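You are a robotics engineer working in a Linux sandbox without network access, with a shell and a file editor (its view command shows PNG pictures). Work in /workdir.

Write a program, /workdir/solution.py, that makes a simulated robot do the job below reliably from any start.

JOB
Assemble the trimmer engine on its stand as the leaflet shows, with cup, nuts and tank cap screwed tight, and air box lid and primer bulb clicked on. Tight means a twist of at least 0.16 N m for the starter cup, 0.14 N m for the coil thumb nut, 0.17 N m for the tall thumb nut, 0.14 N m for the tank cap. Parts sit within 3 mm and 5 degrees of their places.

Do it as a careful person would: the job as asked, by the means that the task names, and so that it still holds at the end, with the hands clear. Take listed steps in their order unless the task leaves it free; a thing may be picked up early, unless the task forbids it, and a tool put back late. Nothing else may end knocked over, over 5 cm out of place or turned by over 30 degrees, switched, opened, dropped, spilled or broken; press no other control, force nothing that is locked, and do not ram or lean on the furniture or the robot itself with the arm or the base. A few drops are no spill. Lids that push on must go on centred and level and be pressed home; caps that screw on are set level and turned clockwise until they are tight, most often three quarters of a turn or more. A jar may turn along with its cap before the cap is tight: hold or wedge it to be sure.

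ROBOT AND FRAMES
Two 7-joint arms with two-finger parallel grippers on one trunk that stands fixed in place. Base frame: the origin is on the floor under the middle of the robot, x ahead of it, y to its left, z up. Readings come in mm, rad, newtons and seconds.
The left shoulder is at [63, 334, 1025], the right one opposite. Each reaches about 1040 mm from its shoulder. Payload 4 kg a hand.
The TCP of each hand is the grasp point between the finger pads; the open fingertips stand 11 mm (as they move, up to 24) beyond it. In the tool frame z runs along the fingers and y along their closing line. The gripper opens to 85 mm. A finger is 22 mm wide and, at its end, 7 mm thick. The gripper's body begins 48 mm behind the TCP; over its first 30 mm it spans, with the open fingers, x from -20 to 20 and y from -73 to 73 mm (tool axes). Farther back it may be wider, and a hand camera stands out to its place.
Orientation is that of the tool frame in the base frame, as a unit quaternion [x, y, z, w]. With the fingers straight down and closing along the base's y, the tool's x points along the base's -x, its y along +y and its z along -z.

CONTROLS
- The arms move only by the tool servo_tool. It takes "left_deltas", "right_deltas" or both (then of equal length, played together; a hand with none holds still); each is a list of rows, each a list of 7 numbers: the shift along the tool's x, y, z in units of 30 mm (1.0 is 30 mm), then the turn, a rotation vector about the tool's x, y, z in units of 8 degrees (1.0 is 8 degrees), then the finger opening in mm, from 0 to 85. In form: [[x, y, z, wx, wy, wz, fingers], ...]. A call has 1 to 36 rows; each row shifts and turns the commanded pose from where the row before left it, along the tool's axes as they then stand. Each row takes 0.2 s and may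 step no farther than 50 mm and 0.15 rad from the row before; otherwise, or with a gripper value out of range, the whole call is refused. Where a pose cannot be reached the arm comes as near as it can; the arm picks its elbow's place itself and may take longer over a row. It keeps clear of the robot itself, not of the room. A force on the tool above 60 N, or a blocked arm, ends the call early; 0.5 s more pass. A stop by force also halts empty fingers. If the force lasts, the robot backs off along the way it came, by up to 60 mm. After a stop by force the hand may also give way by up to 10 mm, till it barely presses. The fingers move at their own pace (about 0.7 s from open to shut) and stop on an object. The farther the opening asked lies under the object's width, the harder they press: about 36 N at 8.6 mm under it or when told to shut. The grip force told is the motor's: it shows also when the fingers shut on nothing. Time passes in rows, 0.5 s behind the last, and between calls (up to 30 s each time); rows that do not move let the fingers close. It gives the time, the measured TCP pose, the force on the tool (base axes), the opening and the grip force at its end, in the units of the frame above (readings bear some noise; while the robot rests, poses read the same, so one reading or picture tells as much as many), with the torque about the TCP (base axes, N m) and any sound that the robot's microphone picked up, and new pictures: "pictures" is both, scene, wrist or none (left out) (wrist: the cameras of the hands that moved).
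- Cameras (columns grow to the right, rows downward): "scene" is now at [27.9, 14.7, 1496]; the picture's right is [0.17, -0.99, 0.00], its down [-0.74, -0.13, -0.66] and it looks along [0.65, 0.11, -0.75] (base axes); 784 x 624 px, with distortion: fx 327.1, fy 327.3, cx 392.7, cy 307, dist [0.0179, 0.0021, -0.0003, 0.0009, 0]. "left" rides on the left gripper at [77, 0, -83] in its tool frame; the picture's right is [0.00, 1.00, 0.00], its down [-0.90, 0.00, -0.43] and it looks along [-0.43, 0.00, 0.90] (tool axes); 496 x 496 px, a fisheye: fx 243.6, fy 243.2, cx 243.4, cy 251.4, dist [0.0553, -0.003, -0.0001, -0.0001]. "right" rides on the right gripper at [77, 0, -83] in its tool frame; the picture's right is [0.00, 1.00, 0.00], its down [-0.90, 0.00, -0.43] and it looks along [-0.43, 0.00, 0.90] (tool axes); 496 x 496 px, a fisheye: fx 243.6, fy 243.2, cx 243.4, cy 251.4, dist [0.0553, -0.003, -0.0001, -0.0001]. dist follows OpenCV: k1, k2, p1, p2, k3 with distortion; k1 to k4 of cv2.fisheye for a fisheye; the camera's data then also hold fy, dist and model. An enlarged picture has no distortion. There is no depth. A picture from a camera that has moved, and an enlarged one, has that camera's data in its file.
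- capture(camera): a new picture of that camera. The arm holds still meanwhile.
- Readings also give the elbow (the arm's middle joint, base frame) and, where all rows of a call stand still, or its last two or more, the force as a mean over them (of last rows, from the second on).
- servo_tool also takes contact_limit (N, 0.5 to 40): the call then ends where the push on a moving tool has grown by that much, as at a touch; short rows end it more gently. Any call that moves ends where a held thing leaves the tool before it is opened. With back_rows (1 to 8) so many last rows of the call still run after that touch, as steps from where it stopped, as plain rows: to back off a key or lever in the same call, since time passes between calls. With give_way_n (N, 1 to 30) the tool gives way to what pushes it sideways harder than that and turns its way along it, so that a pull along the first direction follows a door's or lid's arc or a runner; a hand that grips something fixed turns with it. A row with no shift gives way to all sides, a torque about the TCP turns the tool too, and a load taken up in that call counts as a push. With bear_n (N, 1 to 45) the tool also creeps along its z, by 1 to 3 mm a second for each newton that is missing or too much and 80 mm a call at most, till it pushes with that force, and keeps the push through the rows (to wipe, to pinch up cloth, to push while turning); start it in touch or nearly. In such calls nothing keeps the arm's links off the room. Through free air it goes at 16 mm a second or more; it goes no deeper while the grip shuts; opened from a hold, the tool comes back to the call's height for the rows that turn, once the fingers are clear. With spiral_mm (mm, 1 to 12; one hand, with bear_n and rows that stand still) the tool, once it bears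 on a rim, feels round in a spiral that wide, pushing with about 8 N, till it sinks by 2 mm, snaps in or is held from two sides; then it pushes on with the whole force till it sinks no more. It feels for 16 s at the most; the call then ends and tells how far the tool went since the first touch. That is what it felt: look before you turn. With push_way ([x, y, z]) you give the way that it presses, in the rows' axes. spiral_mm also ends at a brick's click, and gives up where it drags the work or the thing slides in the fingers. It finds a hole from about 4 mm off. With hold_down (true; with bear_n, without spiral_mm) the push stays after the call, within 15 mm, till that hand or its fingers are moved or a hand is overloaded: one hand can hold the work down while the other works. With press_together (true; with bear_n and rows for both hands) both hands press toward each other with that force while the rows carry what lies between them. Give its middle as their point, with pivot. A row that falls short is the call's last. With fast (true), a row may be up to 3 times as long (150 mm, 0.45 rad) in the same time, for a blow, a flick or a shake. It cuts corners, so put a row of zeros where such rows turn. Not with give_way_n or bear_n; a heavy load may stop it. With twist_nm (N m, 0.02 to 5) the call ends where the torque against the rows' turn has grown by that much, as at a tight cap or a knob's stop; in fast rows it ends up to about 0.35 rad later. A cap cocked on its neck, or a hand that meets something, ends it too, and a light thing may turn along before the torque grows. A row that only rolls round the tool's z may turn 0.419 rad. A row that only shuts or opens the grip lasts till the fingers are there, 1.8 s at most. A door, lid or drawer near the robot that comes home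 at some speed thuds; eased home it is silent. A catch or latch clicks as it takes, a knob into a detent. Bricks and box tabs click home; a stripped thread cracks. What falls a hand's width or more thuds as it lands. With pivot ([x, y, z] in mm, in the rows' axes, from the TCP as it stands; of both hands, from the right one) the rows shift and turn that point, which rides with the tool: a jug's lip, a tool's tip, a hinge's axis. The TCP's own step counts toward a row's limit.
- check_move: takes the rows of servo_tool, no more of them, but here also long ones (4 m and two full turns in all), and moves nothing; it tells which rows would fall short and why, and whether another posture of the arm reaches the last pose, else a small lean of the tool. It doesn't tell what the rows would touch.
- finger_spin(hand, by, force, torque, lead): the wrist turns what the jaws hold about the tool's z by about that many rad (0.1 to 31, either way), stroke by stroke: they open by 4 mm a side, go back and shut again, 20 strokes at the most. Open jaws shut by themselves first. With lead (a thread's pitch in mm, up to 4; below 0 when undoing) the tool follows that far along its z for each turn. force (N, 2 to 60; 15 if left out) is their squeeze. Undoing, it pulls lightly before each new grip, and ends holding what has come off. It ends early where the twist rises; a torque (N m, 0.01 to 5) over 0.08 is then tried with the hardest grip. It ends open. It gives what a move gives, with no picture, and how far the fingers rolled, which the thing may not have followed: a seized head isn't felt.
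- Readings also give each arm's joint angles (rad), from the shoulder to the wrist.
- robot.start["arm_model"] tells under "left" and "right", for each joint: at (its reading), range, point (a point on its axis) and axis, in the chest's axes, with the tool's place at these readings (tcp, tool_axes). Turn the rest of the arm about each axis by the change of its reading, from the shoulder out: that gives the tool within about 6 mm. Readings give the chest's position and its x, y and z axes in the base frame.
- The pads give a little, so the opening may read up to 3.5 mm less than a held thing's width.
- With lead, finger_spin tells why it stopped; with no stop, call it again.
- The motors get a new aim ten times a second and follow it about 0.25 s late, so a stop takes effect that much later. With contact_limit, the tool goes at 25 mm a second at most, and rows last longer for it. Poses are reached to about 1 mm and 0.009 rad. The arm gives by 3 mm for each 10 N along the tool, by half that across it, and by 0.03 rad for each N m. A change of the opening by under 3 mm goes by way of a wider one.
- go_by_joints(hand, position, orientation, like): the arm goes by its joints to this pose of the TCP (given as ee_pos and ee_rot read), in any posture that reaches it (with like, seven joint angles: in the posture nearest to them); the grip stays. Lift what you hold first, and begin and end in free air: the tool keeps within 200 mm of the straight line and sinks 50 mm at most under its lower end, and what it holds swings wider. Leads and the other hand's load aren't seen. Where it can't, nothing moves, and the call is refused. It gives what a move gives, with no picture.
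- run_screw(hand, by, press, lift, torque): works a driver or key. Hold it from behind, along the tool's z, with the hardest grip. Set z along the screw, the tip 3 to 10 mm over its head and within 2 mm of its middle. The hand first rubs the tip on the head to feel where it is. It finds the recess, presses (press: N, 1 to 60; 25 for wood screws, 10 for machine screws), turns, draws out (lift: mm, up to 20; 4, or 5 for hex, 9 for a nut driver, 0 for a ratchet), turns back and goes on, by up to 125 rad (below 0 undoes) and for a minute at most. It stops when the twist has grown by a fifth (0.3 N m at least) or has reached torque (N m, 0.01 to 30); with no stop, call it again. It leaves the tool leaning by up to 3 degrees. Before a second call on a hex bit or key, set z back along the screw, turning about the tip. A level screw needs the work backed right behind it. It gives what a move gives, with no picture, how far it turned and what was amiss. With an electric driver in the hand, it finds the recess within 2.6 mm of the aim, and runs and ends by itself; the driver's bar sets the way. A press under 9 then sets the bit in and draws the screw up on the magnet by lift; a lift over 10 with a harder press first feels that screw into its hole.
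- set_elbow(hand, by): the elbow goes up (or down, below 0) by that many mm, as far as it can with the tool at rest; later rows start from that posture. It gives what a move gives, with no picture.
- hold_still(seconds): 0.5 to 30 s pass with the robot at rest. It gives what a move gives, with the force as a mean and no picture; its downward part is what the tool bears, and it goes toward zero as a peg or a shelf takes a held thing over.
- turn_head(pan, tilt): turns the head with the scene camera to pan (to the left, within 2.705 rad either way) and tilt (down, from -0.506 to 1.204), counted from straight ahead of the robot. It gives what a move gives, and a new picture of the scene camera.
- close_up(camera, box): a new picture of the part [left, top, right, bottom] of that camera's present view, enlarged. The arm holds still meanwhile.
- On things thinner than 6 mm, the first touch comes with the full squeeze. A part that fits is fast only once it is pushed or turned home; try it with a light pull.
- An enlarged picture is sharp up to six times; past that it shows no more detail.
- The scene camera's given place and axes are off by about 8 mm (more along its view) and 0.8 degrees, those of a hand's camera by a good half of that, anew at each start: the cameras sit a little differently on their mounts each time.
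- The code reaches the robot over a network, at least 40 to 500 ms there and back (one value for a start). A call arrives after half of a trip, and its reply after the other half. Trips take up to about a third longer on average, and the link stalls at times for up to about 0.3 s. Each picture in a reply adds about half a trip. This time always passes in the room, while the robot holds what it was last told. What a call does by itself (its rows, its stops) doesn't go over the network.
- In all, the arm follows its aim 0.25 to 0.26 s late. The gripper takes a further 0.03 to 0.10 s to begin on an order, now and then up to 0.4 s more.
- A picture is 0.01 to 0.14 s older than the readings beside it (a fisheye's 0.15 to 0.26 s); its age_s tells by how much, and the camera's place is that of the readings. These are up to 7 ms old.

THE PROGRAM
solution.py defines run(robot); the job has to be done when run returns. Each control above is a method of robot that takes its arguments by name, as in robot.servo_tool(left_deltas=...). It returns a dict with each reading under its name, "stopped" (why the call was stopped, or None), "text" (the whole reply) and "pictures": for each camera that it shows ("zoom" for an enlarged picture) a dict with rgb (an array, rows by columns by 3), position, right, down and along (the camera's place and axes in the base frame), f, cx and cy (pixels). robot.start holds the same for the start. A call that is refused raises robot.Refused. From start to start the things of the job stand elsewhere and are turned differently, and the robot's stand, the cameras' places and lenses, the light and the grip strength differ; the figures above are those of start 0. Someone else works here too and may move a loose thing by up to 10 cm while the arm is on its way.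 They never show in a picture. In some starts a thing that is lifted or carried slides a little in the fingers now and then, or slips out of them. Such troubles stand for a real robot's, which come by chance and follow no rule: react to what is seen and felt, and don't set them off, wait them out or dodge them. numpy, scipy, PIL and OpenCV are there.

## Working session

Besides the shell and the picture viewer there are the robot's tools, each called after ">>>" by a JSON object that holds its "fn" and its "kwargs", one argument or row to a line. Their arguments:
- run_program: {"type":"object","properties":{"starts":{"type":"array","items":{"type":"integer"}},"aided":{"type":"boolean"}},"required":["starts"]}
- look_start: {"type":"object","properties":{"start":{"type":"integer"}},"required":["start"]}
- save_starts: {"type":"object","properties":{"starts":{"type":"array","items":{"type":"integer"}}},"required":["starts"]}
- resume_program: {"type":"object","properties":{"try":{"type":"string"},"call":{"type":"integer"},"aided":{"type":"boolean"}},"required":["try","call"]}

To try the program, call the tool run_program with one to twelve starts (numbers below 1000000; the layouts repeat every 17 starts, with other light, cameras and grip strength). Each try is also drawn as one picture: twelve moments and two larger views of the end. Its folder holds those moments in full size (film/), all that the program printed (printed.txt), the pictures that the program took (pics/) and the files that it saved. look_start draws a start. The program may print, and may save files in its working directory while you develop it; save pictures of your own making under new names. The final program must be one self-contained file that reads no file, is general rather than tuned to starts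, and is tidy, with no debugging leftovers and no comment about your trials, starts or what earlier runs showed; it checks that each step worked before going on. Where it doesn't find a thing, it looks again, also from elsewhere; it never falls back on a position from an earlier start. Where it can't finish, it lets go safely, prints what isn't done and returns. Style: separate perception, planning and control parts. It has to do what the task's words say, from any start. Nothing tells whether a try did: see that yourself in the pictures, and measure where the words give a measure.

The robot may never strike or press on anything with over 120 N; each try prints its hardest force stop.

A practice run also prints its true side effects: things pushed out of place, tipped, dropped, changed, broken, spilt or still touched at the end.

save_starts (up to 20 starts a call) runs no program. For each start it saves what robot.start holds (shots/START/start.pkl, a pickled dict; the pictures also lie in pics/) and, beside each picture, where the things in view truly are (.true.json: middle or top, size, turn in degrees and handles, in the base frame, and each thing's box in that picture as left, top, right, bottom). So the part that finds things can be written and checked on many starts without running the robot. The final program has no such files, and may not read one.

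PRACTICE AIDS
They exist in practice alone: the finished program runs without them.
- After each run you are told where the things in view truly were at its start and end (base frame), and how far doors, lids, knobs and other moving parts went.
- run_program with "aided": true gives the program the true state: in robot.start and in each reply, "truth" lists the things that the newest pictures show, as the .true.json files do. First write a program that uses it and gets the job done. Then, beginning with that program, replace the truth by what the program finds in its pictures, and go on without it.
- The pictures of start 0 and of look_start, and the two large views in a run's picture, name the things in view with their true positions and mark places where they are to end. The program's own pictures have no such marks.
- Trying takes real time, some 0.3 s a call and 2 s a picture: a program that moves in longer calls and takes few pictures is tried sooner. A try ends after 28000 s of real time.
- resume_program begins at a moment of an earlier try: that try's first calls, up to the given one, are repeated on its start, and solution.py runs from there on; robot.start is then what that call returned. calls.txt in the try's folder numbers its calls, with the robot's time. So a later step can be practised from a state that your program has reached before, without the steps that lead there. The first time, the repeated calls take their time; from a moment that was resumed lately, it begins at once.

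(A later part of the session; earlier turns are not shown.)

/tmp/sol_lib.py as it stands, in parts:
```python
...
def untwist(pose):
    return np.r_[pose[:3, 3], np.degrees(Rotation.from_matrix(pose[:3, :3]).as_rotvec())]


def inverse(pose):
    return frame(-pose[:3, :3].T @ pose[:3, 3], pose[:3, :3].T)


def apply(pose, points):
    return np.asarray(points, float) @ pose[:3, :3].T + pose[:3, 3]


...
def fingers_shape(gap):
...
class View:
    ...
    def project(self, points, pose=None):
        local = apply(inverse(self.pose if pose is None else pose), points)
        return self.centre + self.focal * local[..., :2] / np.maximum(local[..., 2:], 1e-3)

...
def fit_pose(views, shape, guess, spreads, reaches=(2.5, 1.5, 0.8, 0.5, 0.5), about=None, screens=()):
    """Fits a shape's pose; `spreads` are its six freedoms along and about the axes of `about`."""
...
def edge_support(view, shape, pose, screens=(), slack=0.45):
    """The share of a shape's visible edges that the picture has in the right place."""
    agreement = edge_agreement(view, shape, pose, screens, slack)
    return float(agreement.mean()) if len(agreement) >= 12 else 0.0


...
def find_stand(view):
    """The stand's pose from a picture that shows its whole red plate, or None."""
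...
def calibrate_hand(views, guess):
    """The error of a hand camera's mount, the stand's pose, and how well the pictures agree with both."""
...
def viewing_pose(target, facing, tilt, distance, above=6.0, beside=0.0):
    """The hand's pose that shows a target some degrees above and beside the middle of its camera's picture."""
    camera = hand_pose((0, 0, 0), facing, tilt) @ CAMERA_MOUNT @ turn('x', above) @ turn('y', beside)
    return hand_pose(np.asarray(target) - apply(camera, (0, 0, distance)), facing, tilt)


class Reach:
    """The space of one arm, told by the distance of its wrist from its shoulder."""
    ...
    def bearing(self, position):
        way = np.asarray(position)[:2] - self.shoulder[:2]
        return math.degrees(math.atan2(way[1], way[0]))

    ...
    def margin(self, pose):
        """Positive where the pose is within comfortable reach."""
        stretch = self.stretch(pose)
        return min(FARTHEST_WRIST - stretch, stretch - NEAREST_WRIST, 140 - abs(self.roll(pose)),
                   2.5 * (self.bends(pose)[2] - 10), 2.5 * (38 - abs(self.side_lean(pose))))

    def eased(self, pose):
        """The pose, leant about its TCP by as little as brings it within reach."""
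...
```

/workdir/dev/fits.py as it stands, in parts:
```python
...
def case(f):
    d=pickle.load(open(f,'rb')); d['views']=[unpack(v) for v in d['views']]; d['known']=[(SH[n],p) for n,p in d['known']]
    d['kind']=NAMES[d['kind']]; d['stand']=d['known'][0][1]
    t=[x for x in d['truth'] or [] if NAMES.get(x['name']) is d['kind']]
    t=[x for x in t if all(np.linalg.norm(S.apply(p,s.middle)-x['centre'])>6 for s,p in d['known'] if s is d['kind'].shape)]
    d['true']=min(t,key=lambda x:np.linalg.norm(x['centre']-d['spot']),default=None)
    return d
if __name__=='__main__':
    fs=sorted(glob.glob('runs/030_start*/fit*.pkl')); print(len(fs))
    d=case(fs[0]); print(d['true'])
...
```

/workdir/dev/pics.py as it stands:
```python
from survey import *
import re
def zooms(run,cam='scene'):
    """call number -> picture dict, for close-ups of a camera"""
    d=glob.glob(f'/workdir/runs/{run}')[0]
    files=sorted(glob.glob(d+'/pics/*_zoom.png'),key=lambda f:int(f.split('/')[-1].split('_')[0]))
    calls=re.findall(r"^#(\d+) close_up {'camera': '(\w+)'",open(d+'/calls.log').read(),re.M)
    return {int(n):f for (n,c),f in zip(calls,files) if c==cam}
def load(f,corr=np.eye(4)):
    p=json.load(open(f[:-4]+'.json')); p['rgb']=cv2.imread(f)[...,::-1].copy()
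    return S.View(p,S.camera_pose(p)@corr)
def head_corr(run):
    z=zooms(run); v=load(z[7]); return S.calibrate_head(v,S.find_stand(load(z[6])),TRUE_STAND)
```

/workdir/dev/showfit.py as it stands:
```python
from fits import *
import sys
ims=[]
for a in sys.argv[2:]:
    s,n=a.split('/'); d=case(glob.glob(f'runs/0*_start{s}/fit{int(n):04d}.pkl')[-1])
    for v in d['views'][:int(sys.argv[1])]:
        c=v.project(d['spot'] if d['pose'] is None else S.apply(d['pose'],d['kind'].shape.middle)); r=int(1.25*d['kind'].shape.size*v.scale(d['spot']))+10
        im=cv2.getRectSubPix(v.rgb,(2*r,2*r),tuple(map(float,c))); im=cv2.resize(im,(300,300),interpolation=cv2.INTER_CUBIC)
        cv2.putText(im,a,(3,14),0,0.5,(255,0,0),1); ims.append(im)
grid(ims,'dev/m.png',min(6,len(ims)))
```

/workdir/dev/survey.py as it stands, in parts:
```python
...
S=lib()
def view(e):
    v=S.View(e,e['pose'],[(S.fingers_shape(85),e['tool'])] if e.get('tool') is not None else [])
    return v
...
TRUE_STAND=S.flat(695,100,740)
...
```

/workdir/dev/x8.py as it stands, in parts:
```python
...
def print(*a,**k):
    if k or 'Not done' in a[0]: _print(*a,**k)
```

View /workdir/dev/m.png

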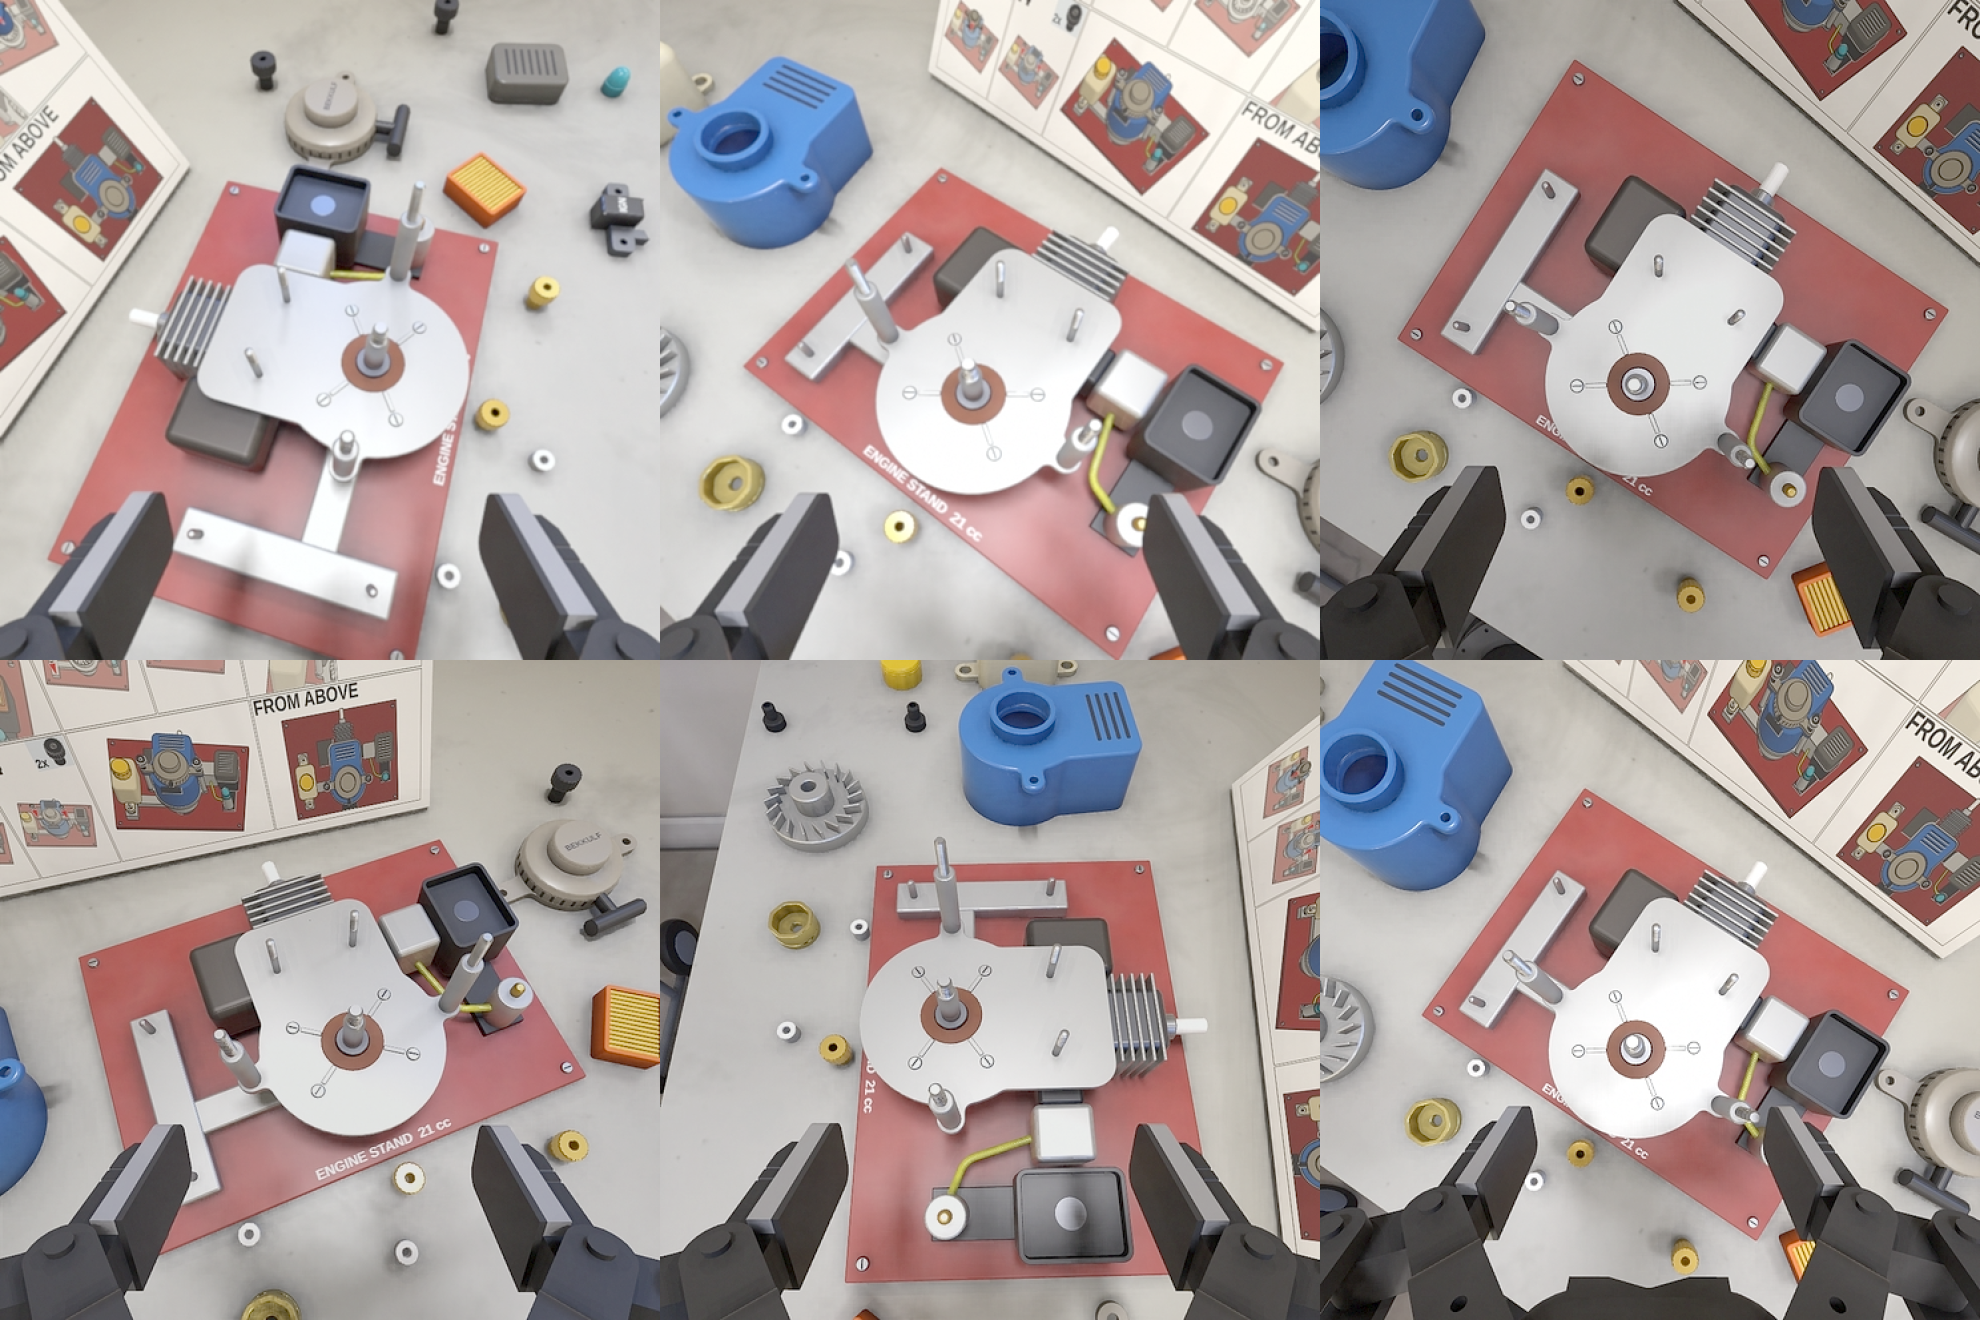

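```bash
cd /workdir; grep -h -A3 "Dragging" runs/030_start3[0-7]/notes.txt | grep "Dragging\|touch\|dragged" | cut -c1-190 | sed 's/grip 0 //; s/M \[[^]]*\]//' | awk 'NR<=18 || (NR>45 && NR<100 && (NR%9<4 && NR%9>0))'; sed -n '/^#14 /,/^#19/p' runs/030_start33/calls.log | grep -v "right_\|chest\|head pan\|moment\|gripper" | cut -c1-150; cat runs/030_start33/notes.txt | cut -c1-200
```

```text
633: #### 13 tank cap Dragging left tilt 8 8 to [595.0 345.0 757.0] 180 from [640.0 345.0 757.0] 180
636: touch at [-46.2 1.5 -1.2 0.00 0.32 -0.17] F [0.00 -0.10 0.40]  0.30 stopped in row 6 (left hand): the force on the tool changed by as much as was asked; 's line, as f
637: dragged at [-1.9 1.9 -0.54 0.00 0.20 -0.17] F [0.30 0.00 0.30]  0.30 
648: #### 13 tank cap Dragging left tilt 8 8 to [588.0 345.0 757.0] 180 from [633.0 345.0 757.0] 180
651: touch at [-46.3 0.62 -1.4 0.22 -0.15 -0.10] F [0.50 0.50 0.00]  0.00 stopped in row 4 (left hand): the force on the tool changed by as much as was asked; 's line, as 
652: dragged at [-0.26 1.2 -2.0 0.22 -0.26 -0.10] F [0.20 0.40 0.40]  0.00 
663: #### 13 tank cap Dragging left tilt 8 8 to [582.0 345.0 756.0] 180 from [627.0 345.0 756.0] 180
666: touch at [-44.5 -1.2 -1.5 -0.13 -0.03 -0.01] F [-0.30 -0.30 0.70]  0.10 stopped in row 5 (left hand): the force on the tool changed by as much as was asked; 's line,
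667: dragged at [1.6 -1.2 -1.9 -0.00 0.43 -0.00] F [-0.20 -0.40 -1.1]  0.10 
678: #### 13 tank cap Dragging left tilt 8 8 to [574.0 346.0 757.0] 180 from [619.0 346.0 757.0] 180
681: touch at [-44.5 -0.84 -1.5 -0.25 -0.03 0.19] F [-0.60 0.30 1.7]  0.30 stopped in row 5 (left hand): the force on the tool changed by as much as was asked; 's line, as
682: dragged at [1.3 -0.14 -1.5 -0.25 -0.03 0.19] F [-0.40 0.00 -0.40]  0.30 
693: #### 13 tank cap Dragging left tilt 8 8 to [565.0 346.0 757.0] 180 from [610.0 346.0 757.0] 180
696: touch at [-46.2 -0.37 -1.6 -0.21 0.44 -0.20] F [0.40 -0.10 0.20]  0.00 stopped in row 4 (left hand): the force on the tool changed by as much as was asked; 's line, a
697: dragged at [-0.25 -1.5 0.35 -0.21 0.44 -0.20] F [-0.70 0.60 0.40]  0.00 
708: #### 13 tank cap Dragging left tilt 8 8 to [558.0 346.0 756.0] 180 from [603.0 346.0 756.0] 180
711: touch at [-45.5 -1.1 -1.6 -0.01 0.32 0.28] F [0.90 -0.10 0.80]  0.10 stopped in row 4 (left hand): the force on the tool changed by as much as was asked; 's line, as
712: dragged at [-0.11 -1.2 -0.88 -0.02 0.20 0.28] F [-0.30 -0.50 0.10]  0.10 
466: #### 6 coil thumb nut Dragging right tilt 32 32 to [840.0 -30.0 753.0] 76 from [852.0 13.0 753.0] 76
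470: touch at [45.6 -2.8 -5.1 -0.19 -0.25 0.01] F [0.30 0.10 0.60]  0.00 stopped in row 3 (right hand): the force on the tool changed by as much as was asked; 's line, a
482: #### 6 coil thumb nut Dragging right tilt 32 32 to [840.0 -30.0 753.0] 76 from [852.0 13.0 753.0] 76
533: dragged at [-0.18 2.0 5.0 -0.25 0.07 0.07] F [0.90 -0.30 0.40]  0.00 
877: #### 12 fuel tank Dragging right tilt 8 8 to [552.0 -264.0 768.0] 90 from [595.0 -253.0 768.0] 90
880: touch at [-39.0 0.62 25.1 0.33 0.12 0.03] F [-0.20 0.10 0.20]  0.00 stopped in row 6 (right hand): the force on the tool changed by as much as was asked; 's line, as 
108: #### 0 flywheel Dragging right tilt 8 8 to [558.0 129.0 759.0] 177 from [580.0 168.0 759.0] 177
112: touch at [-22.2 38.8 -19.8 -0.53 -0.21 -0.17] F [-0.30 -0.80 0.90]  0.10 stopped in row 4 (right hand): the force on the tool changed by as much as was asked; 's line
124: #### 0 flywheel Dragging right tilt 8 8 to [559.0 129.0 759.0] 179 from [581.0 168.0 759.0] 179
176: touch at [-24.0 38.3 -18.2 0.18 -0.26 0.19] F [-1.0 -1.0 0.90]  0.10 stopped in row 3 (right hand): the force on the tool changed by as much as was asked; 's line, a
188: #### 0 flywheel Dragging right tilt 8 8 to [559.0 129.0 760.0] 176 from [581.0 168.0 760.0] 176
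192: touch at [-22.0 37.6 -12.9 0.12 -0.01 0.07] F [-0.90 -1.3 0.20]  0.10 stopped in row 3 (right hand): the force on the tool changed by as much as was asked; 's line, a
755: #### 14 fan cover Dragging left tilt 8 8 to [723.0 175.0 872.0] 162 from [723.0 130.0 872.0] 162
758: touch at [-7.2 44.4 5.4 0.11 -0.30 0.00] F [-1.0 0.10 0.60]  0.20 stopped in row 4 (left hand): the force on the tool changed by as much as was asked; 's line, as fa
759: dragged at [-0.35 0.52 -0.02 0.07 -0.19 0.02] F [-0.10 -0.10 0.60]  0.20 
800: #### 14 fan cover Dragging left tilt 8 8 to [722.0 175.0 872.0] 162 from [722.0 130.0 872.0] 162
803: touch at [-6.7 43.6 4.7 -0.14 -0.11 -0.13] F [-1.3 0.50 1.4]  0.20 stopped in row 5 (left hand): the force on the tool changed by as much as was asked; 's line, as fa
804: dragged at [0.05 0.07 0.44 0.28 -0.01 0.08] F [0.10 -0.50 -0.30]  0.20 
#14 set_elbow {'hand': 'left', 'by': 300}
time_s: 37.0
left_ee_pos: [703.6, 179.9, 891.1]
left_ee_rot: [0.733, -0.568, 0.297, 0.228]
left_wrist_force: [-0.2, 0.0, 0.4]
left_finger_gap: 85.4
left_joint angles: [-0.243, 0.925, -0.29, 1.246, -0.66, 0.953, 1.782]
left_elbow: [382.9, 413.4, 1280.6]
left hand out of reach, approached as far as the arm can: row 1
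#15 servo_tool {'left_deltas': '2 rows'}
time_s: 38.0
left_ee_pos: [703.7, 180.0, 891.0]
left_ee_rot: [0.733, -0.568, 0.297, 0.227]
left_wrist_force: [-0.1, 0.2, -0.4]
left_mean force: [0.01, -0.1, 0.13]
left_finger_gap: 85.4
left_joint angles: [-0.243, 0.925, -0.29, 1.246, -0.66, 0.953, 1.782]
left_elbow: [382.9, 413.4, 1280.6]
left joints allow a turn about the tool's z of: [2.269, -5.061]
#16 close_up {'camera': 'left', 'box': [97, 79, 390, 371]}
1.27 times; it has an f, cx and cy of its own
#17 servo_tool {'left_deltas': '10 rows'}
time_s: 41.0
left_ee_pos: [686.7, 140.8, 875.7]
left_ee_rot: [0.866, -0.385, 0.291, 0.129]
left_wrist_force: [0.2, 0.2, 0.2]
left_mean force: [-0.05, 0.17, 0.05]
left_finger_gap: 85.4
left_joint angles: [0.0, 0.731, -0.157, 1.613, -0.829, 0.436, 1.443]
left_elbow: [338.0, 333.6, 1337.6]
left joints allow a turn about the tool's z of: [3.142, -4.712]
#18 servo_tool {'left_deltas': '10 rows'}
time_s: 43.6
left_ee_pos: [687.0, 124.1, 871.7]
left_ee_rot: [0.949, -0.171, 0.261, 0.041]
left_wrist_force: [25.7, 17.9, -7.7]
left_mean force: [25.94, 18.29, -8.15]
left_finger_gap: 85.6
left_joint angles: [0.553, 0.71, 0.389, 1.627, -0.742, 0.382, 0.668]
left_elbow: [296.1, 187.8, 1343.0]
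left joints allow a turn about the tool's z of: [4.014, -4.014]
8: travelled 18 [1.8 1.1 -0.31] [0.21 0.67 -0.25 1.4 0.26 0.69 -0.19] 283 
11: travelled 7 [-0.08 0.13 0.47] [-0.34 0.87 -0.78 1.5 0.33 0.47 0.53] 443 
13: travelled 6 [-0.16 0.28 0.67] [-0.36 0.97 -0.55 1.2 -0.41 0.88 1.6] 456 
17: travelled 6 [-0.02 -0.51 0.41] [0.00 0.73 -0.16 1.6 -0.83 0.44 1.4] 334 
18: travelled 6 [17.5 21.9 -0.91] [0.55 0.71 0.39 1.6 -0.74 0.38 0.67] 188 
```

```bash
cd /workdir; cat > dev/t.py <<'E'
from pics import *
for r in sorted(glob.glob('runs/02[57]_start*')+glob.glob('runs/030_start*')):
    r=r[5:]
    try:
        z=zooms(r); k=sorted(z); w=load(z[6]); c=load(z[7])
    except Exception as e: print(r,'?',k[:4]); continue
    st=S.find_stand(w)
    st2=S.fit_pose([c],S.STAND,st,(10,10,20,0,0,3),(5,3,2,1.5,1,1))
    print(r,S.untwist(S.inverse(TRUE_STAND)@st)[[0,1,2,5]],round(S.edge_support(w,S.STAND,st),2),S.untwist(S.inverse(TRUE_STAND)@st2)[[0,1,2,5]],round(S.edge_support(c,S.STAND,st2),2))
E
python3 dev/t.py
```

```text
025_start18 [  3.17   2.41 -14.5   -0.07] 0.9 [  2.71   1.87 -13.77  -0.06] 0.89
025_start19 [-14.05   4.47  -1.38  -0.25] 0.9 [-14.4    4.06  -0.89  -0.29] 0.86
025_start20 [ -1.7  -14.07   9.73   0.37] 0.9 [ -2.69 -14.54  10.64   0.48] 0.76
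025_start21 [11.6   0.88 -7.88 -0.21] 0.92 [10.98  0.54 -7.46 -0.16] 0.89
025_start22 [ -1.9  -10.09  -5.77  -0.25] 0.89 [ -3.23 -10.6   -4.26  -0.2 ] 0.8
025_start23 [ 4.63  6.21 -4.33  0.43] 0.91 [ 3.67  5.76 -3.66  0.48] 0.87
025_start24 [ 20.33  -3.08 -18.86   0.23] 0.93 [ 19.08  -3.48 -18.07   0.33] 0.78
025_start25 [-4.4  -2.42  0.12  0.35] 0.92 [-5.22 -2.83  0.61  0.43] 0.86
025_start26 [11.25  8.43 -1.14  0.53] 0.89 [10.78  8.14 -1.52  0.49] 0.82
025_start27 [ 2.55 12.45 -1.13  1.04] 0.93 [ 2.05 12.12 -0.97  1.08] 0.8
025_start28 [ 2.33  4.24 -1.18 -0.77] 0.91 [ 2.21  3.84 -1.62 -0.67] 0.76
025_start29 [ 1.16 -2.67 -7.18  0.1 ] 0.9 [-0.13 -3.06 -5.78  0.18] 0.82
027_start18 [  3.12   2.42 -14.56  -0.09] 0.91 [  2.64   1.85 -13.8   -0.05] 0.89
027_start19 [-14.21   4.45  -1.15  -0.26] 0.9 [-14.45   4.03  -0.84  -0.28] 0.86
027_start20 [ -2.03 -14.07  10.06   0.35] 0.89 [ -2.74 -14.5   10.64   0.45] 0.75
027_start21 [11.59  0.97 -7.75 -0.19] 0.91 [10.94  0.62 -7.27 -0.16] 0.89
027_start22 [ -2.02 -10.11  -5.66  -0.27] 0.9 [ -3.26 -10.6   -4.2   -0.21] 0.8
027_start23 [ 4.69  6.23 -4.34  0.42] 0.92 [ 3.76  5.7  -3.66  0.47] 0.88
030_start30 [11.34 26.87 -2.14  0.66] 0.86 [11.49 26.6  -2.74  0.51] 0.7
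030_start31 [-11.1   -0.05   7.66   0.07] 0.9 [-11.6   -0.51   8.23   0.1 ] 0.92
030_start32 [ 6.77 -9.44 -9.77 -0.19] 0.91 [ 5.87 -9.92 -8.56 -0.11] 0.84
030_start33 [  4.78 -19.88 -18.41  -0.92] 0.92 [  3.67 -20.15 -17.25  -0.87] 0.84
030_start34 [ 12.27  -3.1  -12.59  -0.47] 0.91 [ 11.58  -3.58 -12.04  -0.43] 0.89
030_start35 [-6.16  4.06  5.89  0.16] 0.91 [-7.21  3.68  6.32  0.2 ] 0.82
030_start36 [ 13.05 -16.86   3.01   0.71] 0.82 [ 11.61 -17.34   4.23   0.84] 0.64
030_start37 [  0.49   4.49 -12.32   0.03] 0.91 [ -0.15   4.02 -11.83   0.01] 0.82
```

```bash
cd /workdir; cat > dev/t.py <<'E'
from survey import *
st=TRUE_STAND; t=S.apply(st,(30,0,50))
for sh in ((63,334,1025),(63,-334,1025)):
    r=S.Reach(sh)
    for far in (0,20,50):
      print(far,[ (round(S.apply(p,S.fingers_shape(85).skin)[:,2].min()-870.5), round(r.margin(p))) for p in [r.eased(S.viewing_pose(t,r.bearing(t)+a,ti,d+far)) for a,ti,d in ((0, 24, 270), (-55, 44, 255), (0, 30, 215), (55, 44, 255))]])
E
python3 dev/t.py; grep -h calibrated runs/030*/notes.txt runs/027*/notes.txt | cut -c1-130
```

```text
0 [(67, 75), (23, 0), (5, 22), (23, 0)]
20 [(87, 82), (41, -1), (25, 28), (41, -1)]
50 [(117, 93), (68, -2), (55, 39), (68, -2)]
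0 [(67, 79), (23, 1), (5, 49), (23, 1)]
20 [(87, 74), (41, 0), (25, 54), (41, 0)]
50 [(117, 65), (68, -1), (55, 63), (68, -1)]
26: calibrated left [5.6 4.7 3.3 0.44 -0.27 -0.40] [694.7 99.1 739.4] 0.10 0.88
45: calibrated right [1.6 0.74 -1.2 0.15 0.55 -0.07] [694.5 99.5 740.1] -0.16 0.89
26: calibrated left [5.1 1.2 -5.8 -0.10 -0.60 -0.38] [694.6 99.7 739.7] 0.40 0.88
45: calibrated right [0.30 1.8 3.6 0.18 0.41 -0.42] [694.5 100.2 739.5] -0.23 0.89
26: calibrated left [-3.5 1.4 6.2 -0.03 0.26 0.23] [695.2 99.8 739.9] -0.06 0.92
45: calibrated right [2.1 -4.8 11.5 0.07 0.16 -0.18] [694.6 100.1 739.3] -0.03 0.89
26: calibrated left [-1.6 1.7 -3.3 0.05 -0.21 0.03] [695.3 100.5 739.8] -0.21 0.87
45: calibrated right [-0.78 -2.5 7.7 -0.24 -0.17 -0.12] [695.1 100.7 739.7] -0.05 0.92
25: calibrated left [2.6 -3.3 5.9 -0.21 -0.57 -0.30] [695.1 99.8 739.2] 0.18 0.87
44: calibrated right [1.1 2.0 -3.8 -0.52 -0.17 -0.29] [695.1 99.8 739.4] 0.15 0.94
26: calibrated left [-2.6 1.9 -0.87 -0.05 0.23 -0.35] [695.0 100.3 739.4] -0.07 0.89
45: calibrated right [-1.5 -3.2 0.36 -0.10 0.03 -0.01] [694.7 100.5 738.8] -0.08 0.91
26: calibrated left [-0.08 -1.0 -2.2 0.22 0.38 0.09] [695.0 100.0 739.1] 0.33 0.83
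45: calibrated right [3.3 -1.8 -7.1 -0.05 0.47 0.19] [695.1 99.9 739.8] 0.02 0.87
26: calibrated left [0.62 0.88 10.5 0.43 0.02 -0.27] [695.0 100.3 740.2] 0.02 0.91
45: calibrated right [2.1 1.0 4.9 0.55 0.00 0.38] [695.1 100.3 739.9] 0.04 0.91
26: calibrated left [-5.6 -2.2 -2.8 0.33 0.29 -0.13] [694.5 100.6 740.0] 0.34 0.90
45: calibrated right [4.1 -2.3 -2.1 -0.18 0.06 0.73] [694.6 100.9 739.9] -0.31 0.91
26: calibrated left [-5.9 0.01 12.8 -0.52 0.11 0.04] [695.4 100.5 739.0] 0.01 0.91
45: calibrated right [-1.8 -4.9 -6.4 -0.00 -0.15 -0.30] [695.3 100.6 739.3] 0.04 0.95
26: calibrated left [-0.68 -1.5 1.5 -0.31 0.08 -0.63] [694.6 100.2 738.8] 0.05 0.89
45: calibrated right [-5.2 2.9 -6.4 -0.44 0.08 -0.41] [694.8 99.9 739.3] -0.08 0.94
26: calibrated left [1.7 2.2 -0.10 -0.02 0.12 0.20] [695.4 99.8 739.5] 0.08 0.89
45: calibrated right [-1.00 4.9 -0.32 -0.05 0.17 -0.12] [695.2 100.0 739.6] 0.00 0.93
26: calibrated left [-1.2 0.77 -8.1 0.28 0.16 -0.10] [695.2 100.0 739.6] -0.11 0.83
45: calibrated right [3.7 -0.65 -7.0 -0.65 0.31 -0.48] [694.7 100.0 738.4] 0.28 0.92
```

```bash
cd /workdir; cat > dev/t.py <<'E'
from fits import *
d=case('runs/030_start35/fit0071.pkl'); st=TRUE_STAND
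fs=sorted(glob.glob('runs/030_start35/v0[0-4]*.pkl'))[:8]
vs=[view(pickle.load(open(f,'rb'))) for f in fs]
for g in (vs[:4],vs[4:]): S.calibrate_hand(g,st)
G=np.array(np.meshgrid(np.arange(-15,55,1.),np.arange(-115,-60,1.),np.arange(8,60,1.))).reshape(3,-1).T
cnt=0
for v in vs:
    r,g,b=cv2.split(v.rgb.astype(float)); m=(g>1.5*b)&(g>0.88*r)&(g>70)
    p=v.project(S.apply(st,G)).round().astype(int).clip(0,495); cnt=cnt+m[p[:,1],p[:,0]]
P=G[cnt>=6]; print(cnt.max())
for x in range(-10,50,5):
    q=P[abs(P[:,0]-x)<1]
    if len(q): print(x,q[:,1].min(),q[:,1].max(),q[:,2].min(),q[:,2].max())
# lid and cap undersides
for f,name in (('runs/030_start34/fit0586.pkl','lid'),('runs/030_start31/fit0741.pkl','cap')):
    d=case(f); pose=d['pose']; k=d['kind']
    for z in (0,):
        v=d['views'][0]
        for ax in (0,1):
            xs=np.arange(-38,38,0.25); pts=np.zeros((len(xs),3)); pts[:,ax]=xs; pts[:,2]=z
            p=v.project(S.apply(pose,pts)).astype(np.float32); pr=cv2.remap(v.tone,p[None,:,0],p[None,:,1],cv2.INTER_LINEAR)[0]
            s=np.linalg.norm(pr[2:]-pr[:-2],axis=1); print(name,ax,[(xs[i+1],int(s[i])) for i in range(1,len(s)-1) if s[i]>s[i-1] and s[i]>=s[i+1] and s[i]>10])
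E
python3 dev/t.py; python3 dev/showfit.py 3 32/872 35/755 30/904 37/681 32/746 34/915 37/561 32/370
```

```text
8
15 -85.0 -79.0 19.0 35.0
20 -83.0 -76.0 21.0 40.0
25 -83.0 -75.0 17.0 38.0
30 -81.0 -73.0 18.0 40.0
35 -80.0 -72.0 20.0 39.0
40 -78.0 -70.0 19.0 42.0
45 -77.0 -70.0 20.0 38.0
lid 0 [(np.float64(-34.25), 27), (np.float64(-33.5), 42), (np.float64(-31.5), 56), (np.float64(-30.75), 41), (np.float64(-28.75), 54), (np.float64(-28.0), 41), (np.float64(24.75), 54), (np.float64(26.0), 10), (np.float64(27.5), 47), (np.float64(30.0), 38), (np.float64(31.25), 56), (np.float64(34.0), 27)]
lid 1 [(np.float64(-28.0), 17), (np.float64(-25.25), 58), (np.float64(-24.0), 30), (np.float64(-21.75), 46), (np.float64(-19.5), 51), (np.float64(21.25), 35), (np.float64(22.5), 100), (np.float64(24.25), 34), (np.float64(25.5), 68), (np.float64(27.5), 53), (np.float64(28.25), 30)]
cap 0 [(np.float64(-19.5), 52), (np.float64(-17.0), 80), (np.float64(-16.0), 71), (np.float64(14.75), 54), (np.float64(16.25), 25), (np.float64(17.5), 59), (np.float64(20.25), 37)]
cap 1 [(np.float64(-22.5), 15), (np.float64(-21.25), 17), (np.float64(-19.75), 69), (np.float64(-16.75), 66), (np.float64(-14.75), 59), (np.float64(15.25), 51), (np.float64(16.0), 48), (np.float64(17.75), 89), (np.float64(20.25), 55)]
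```

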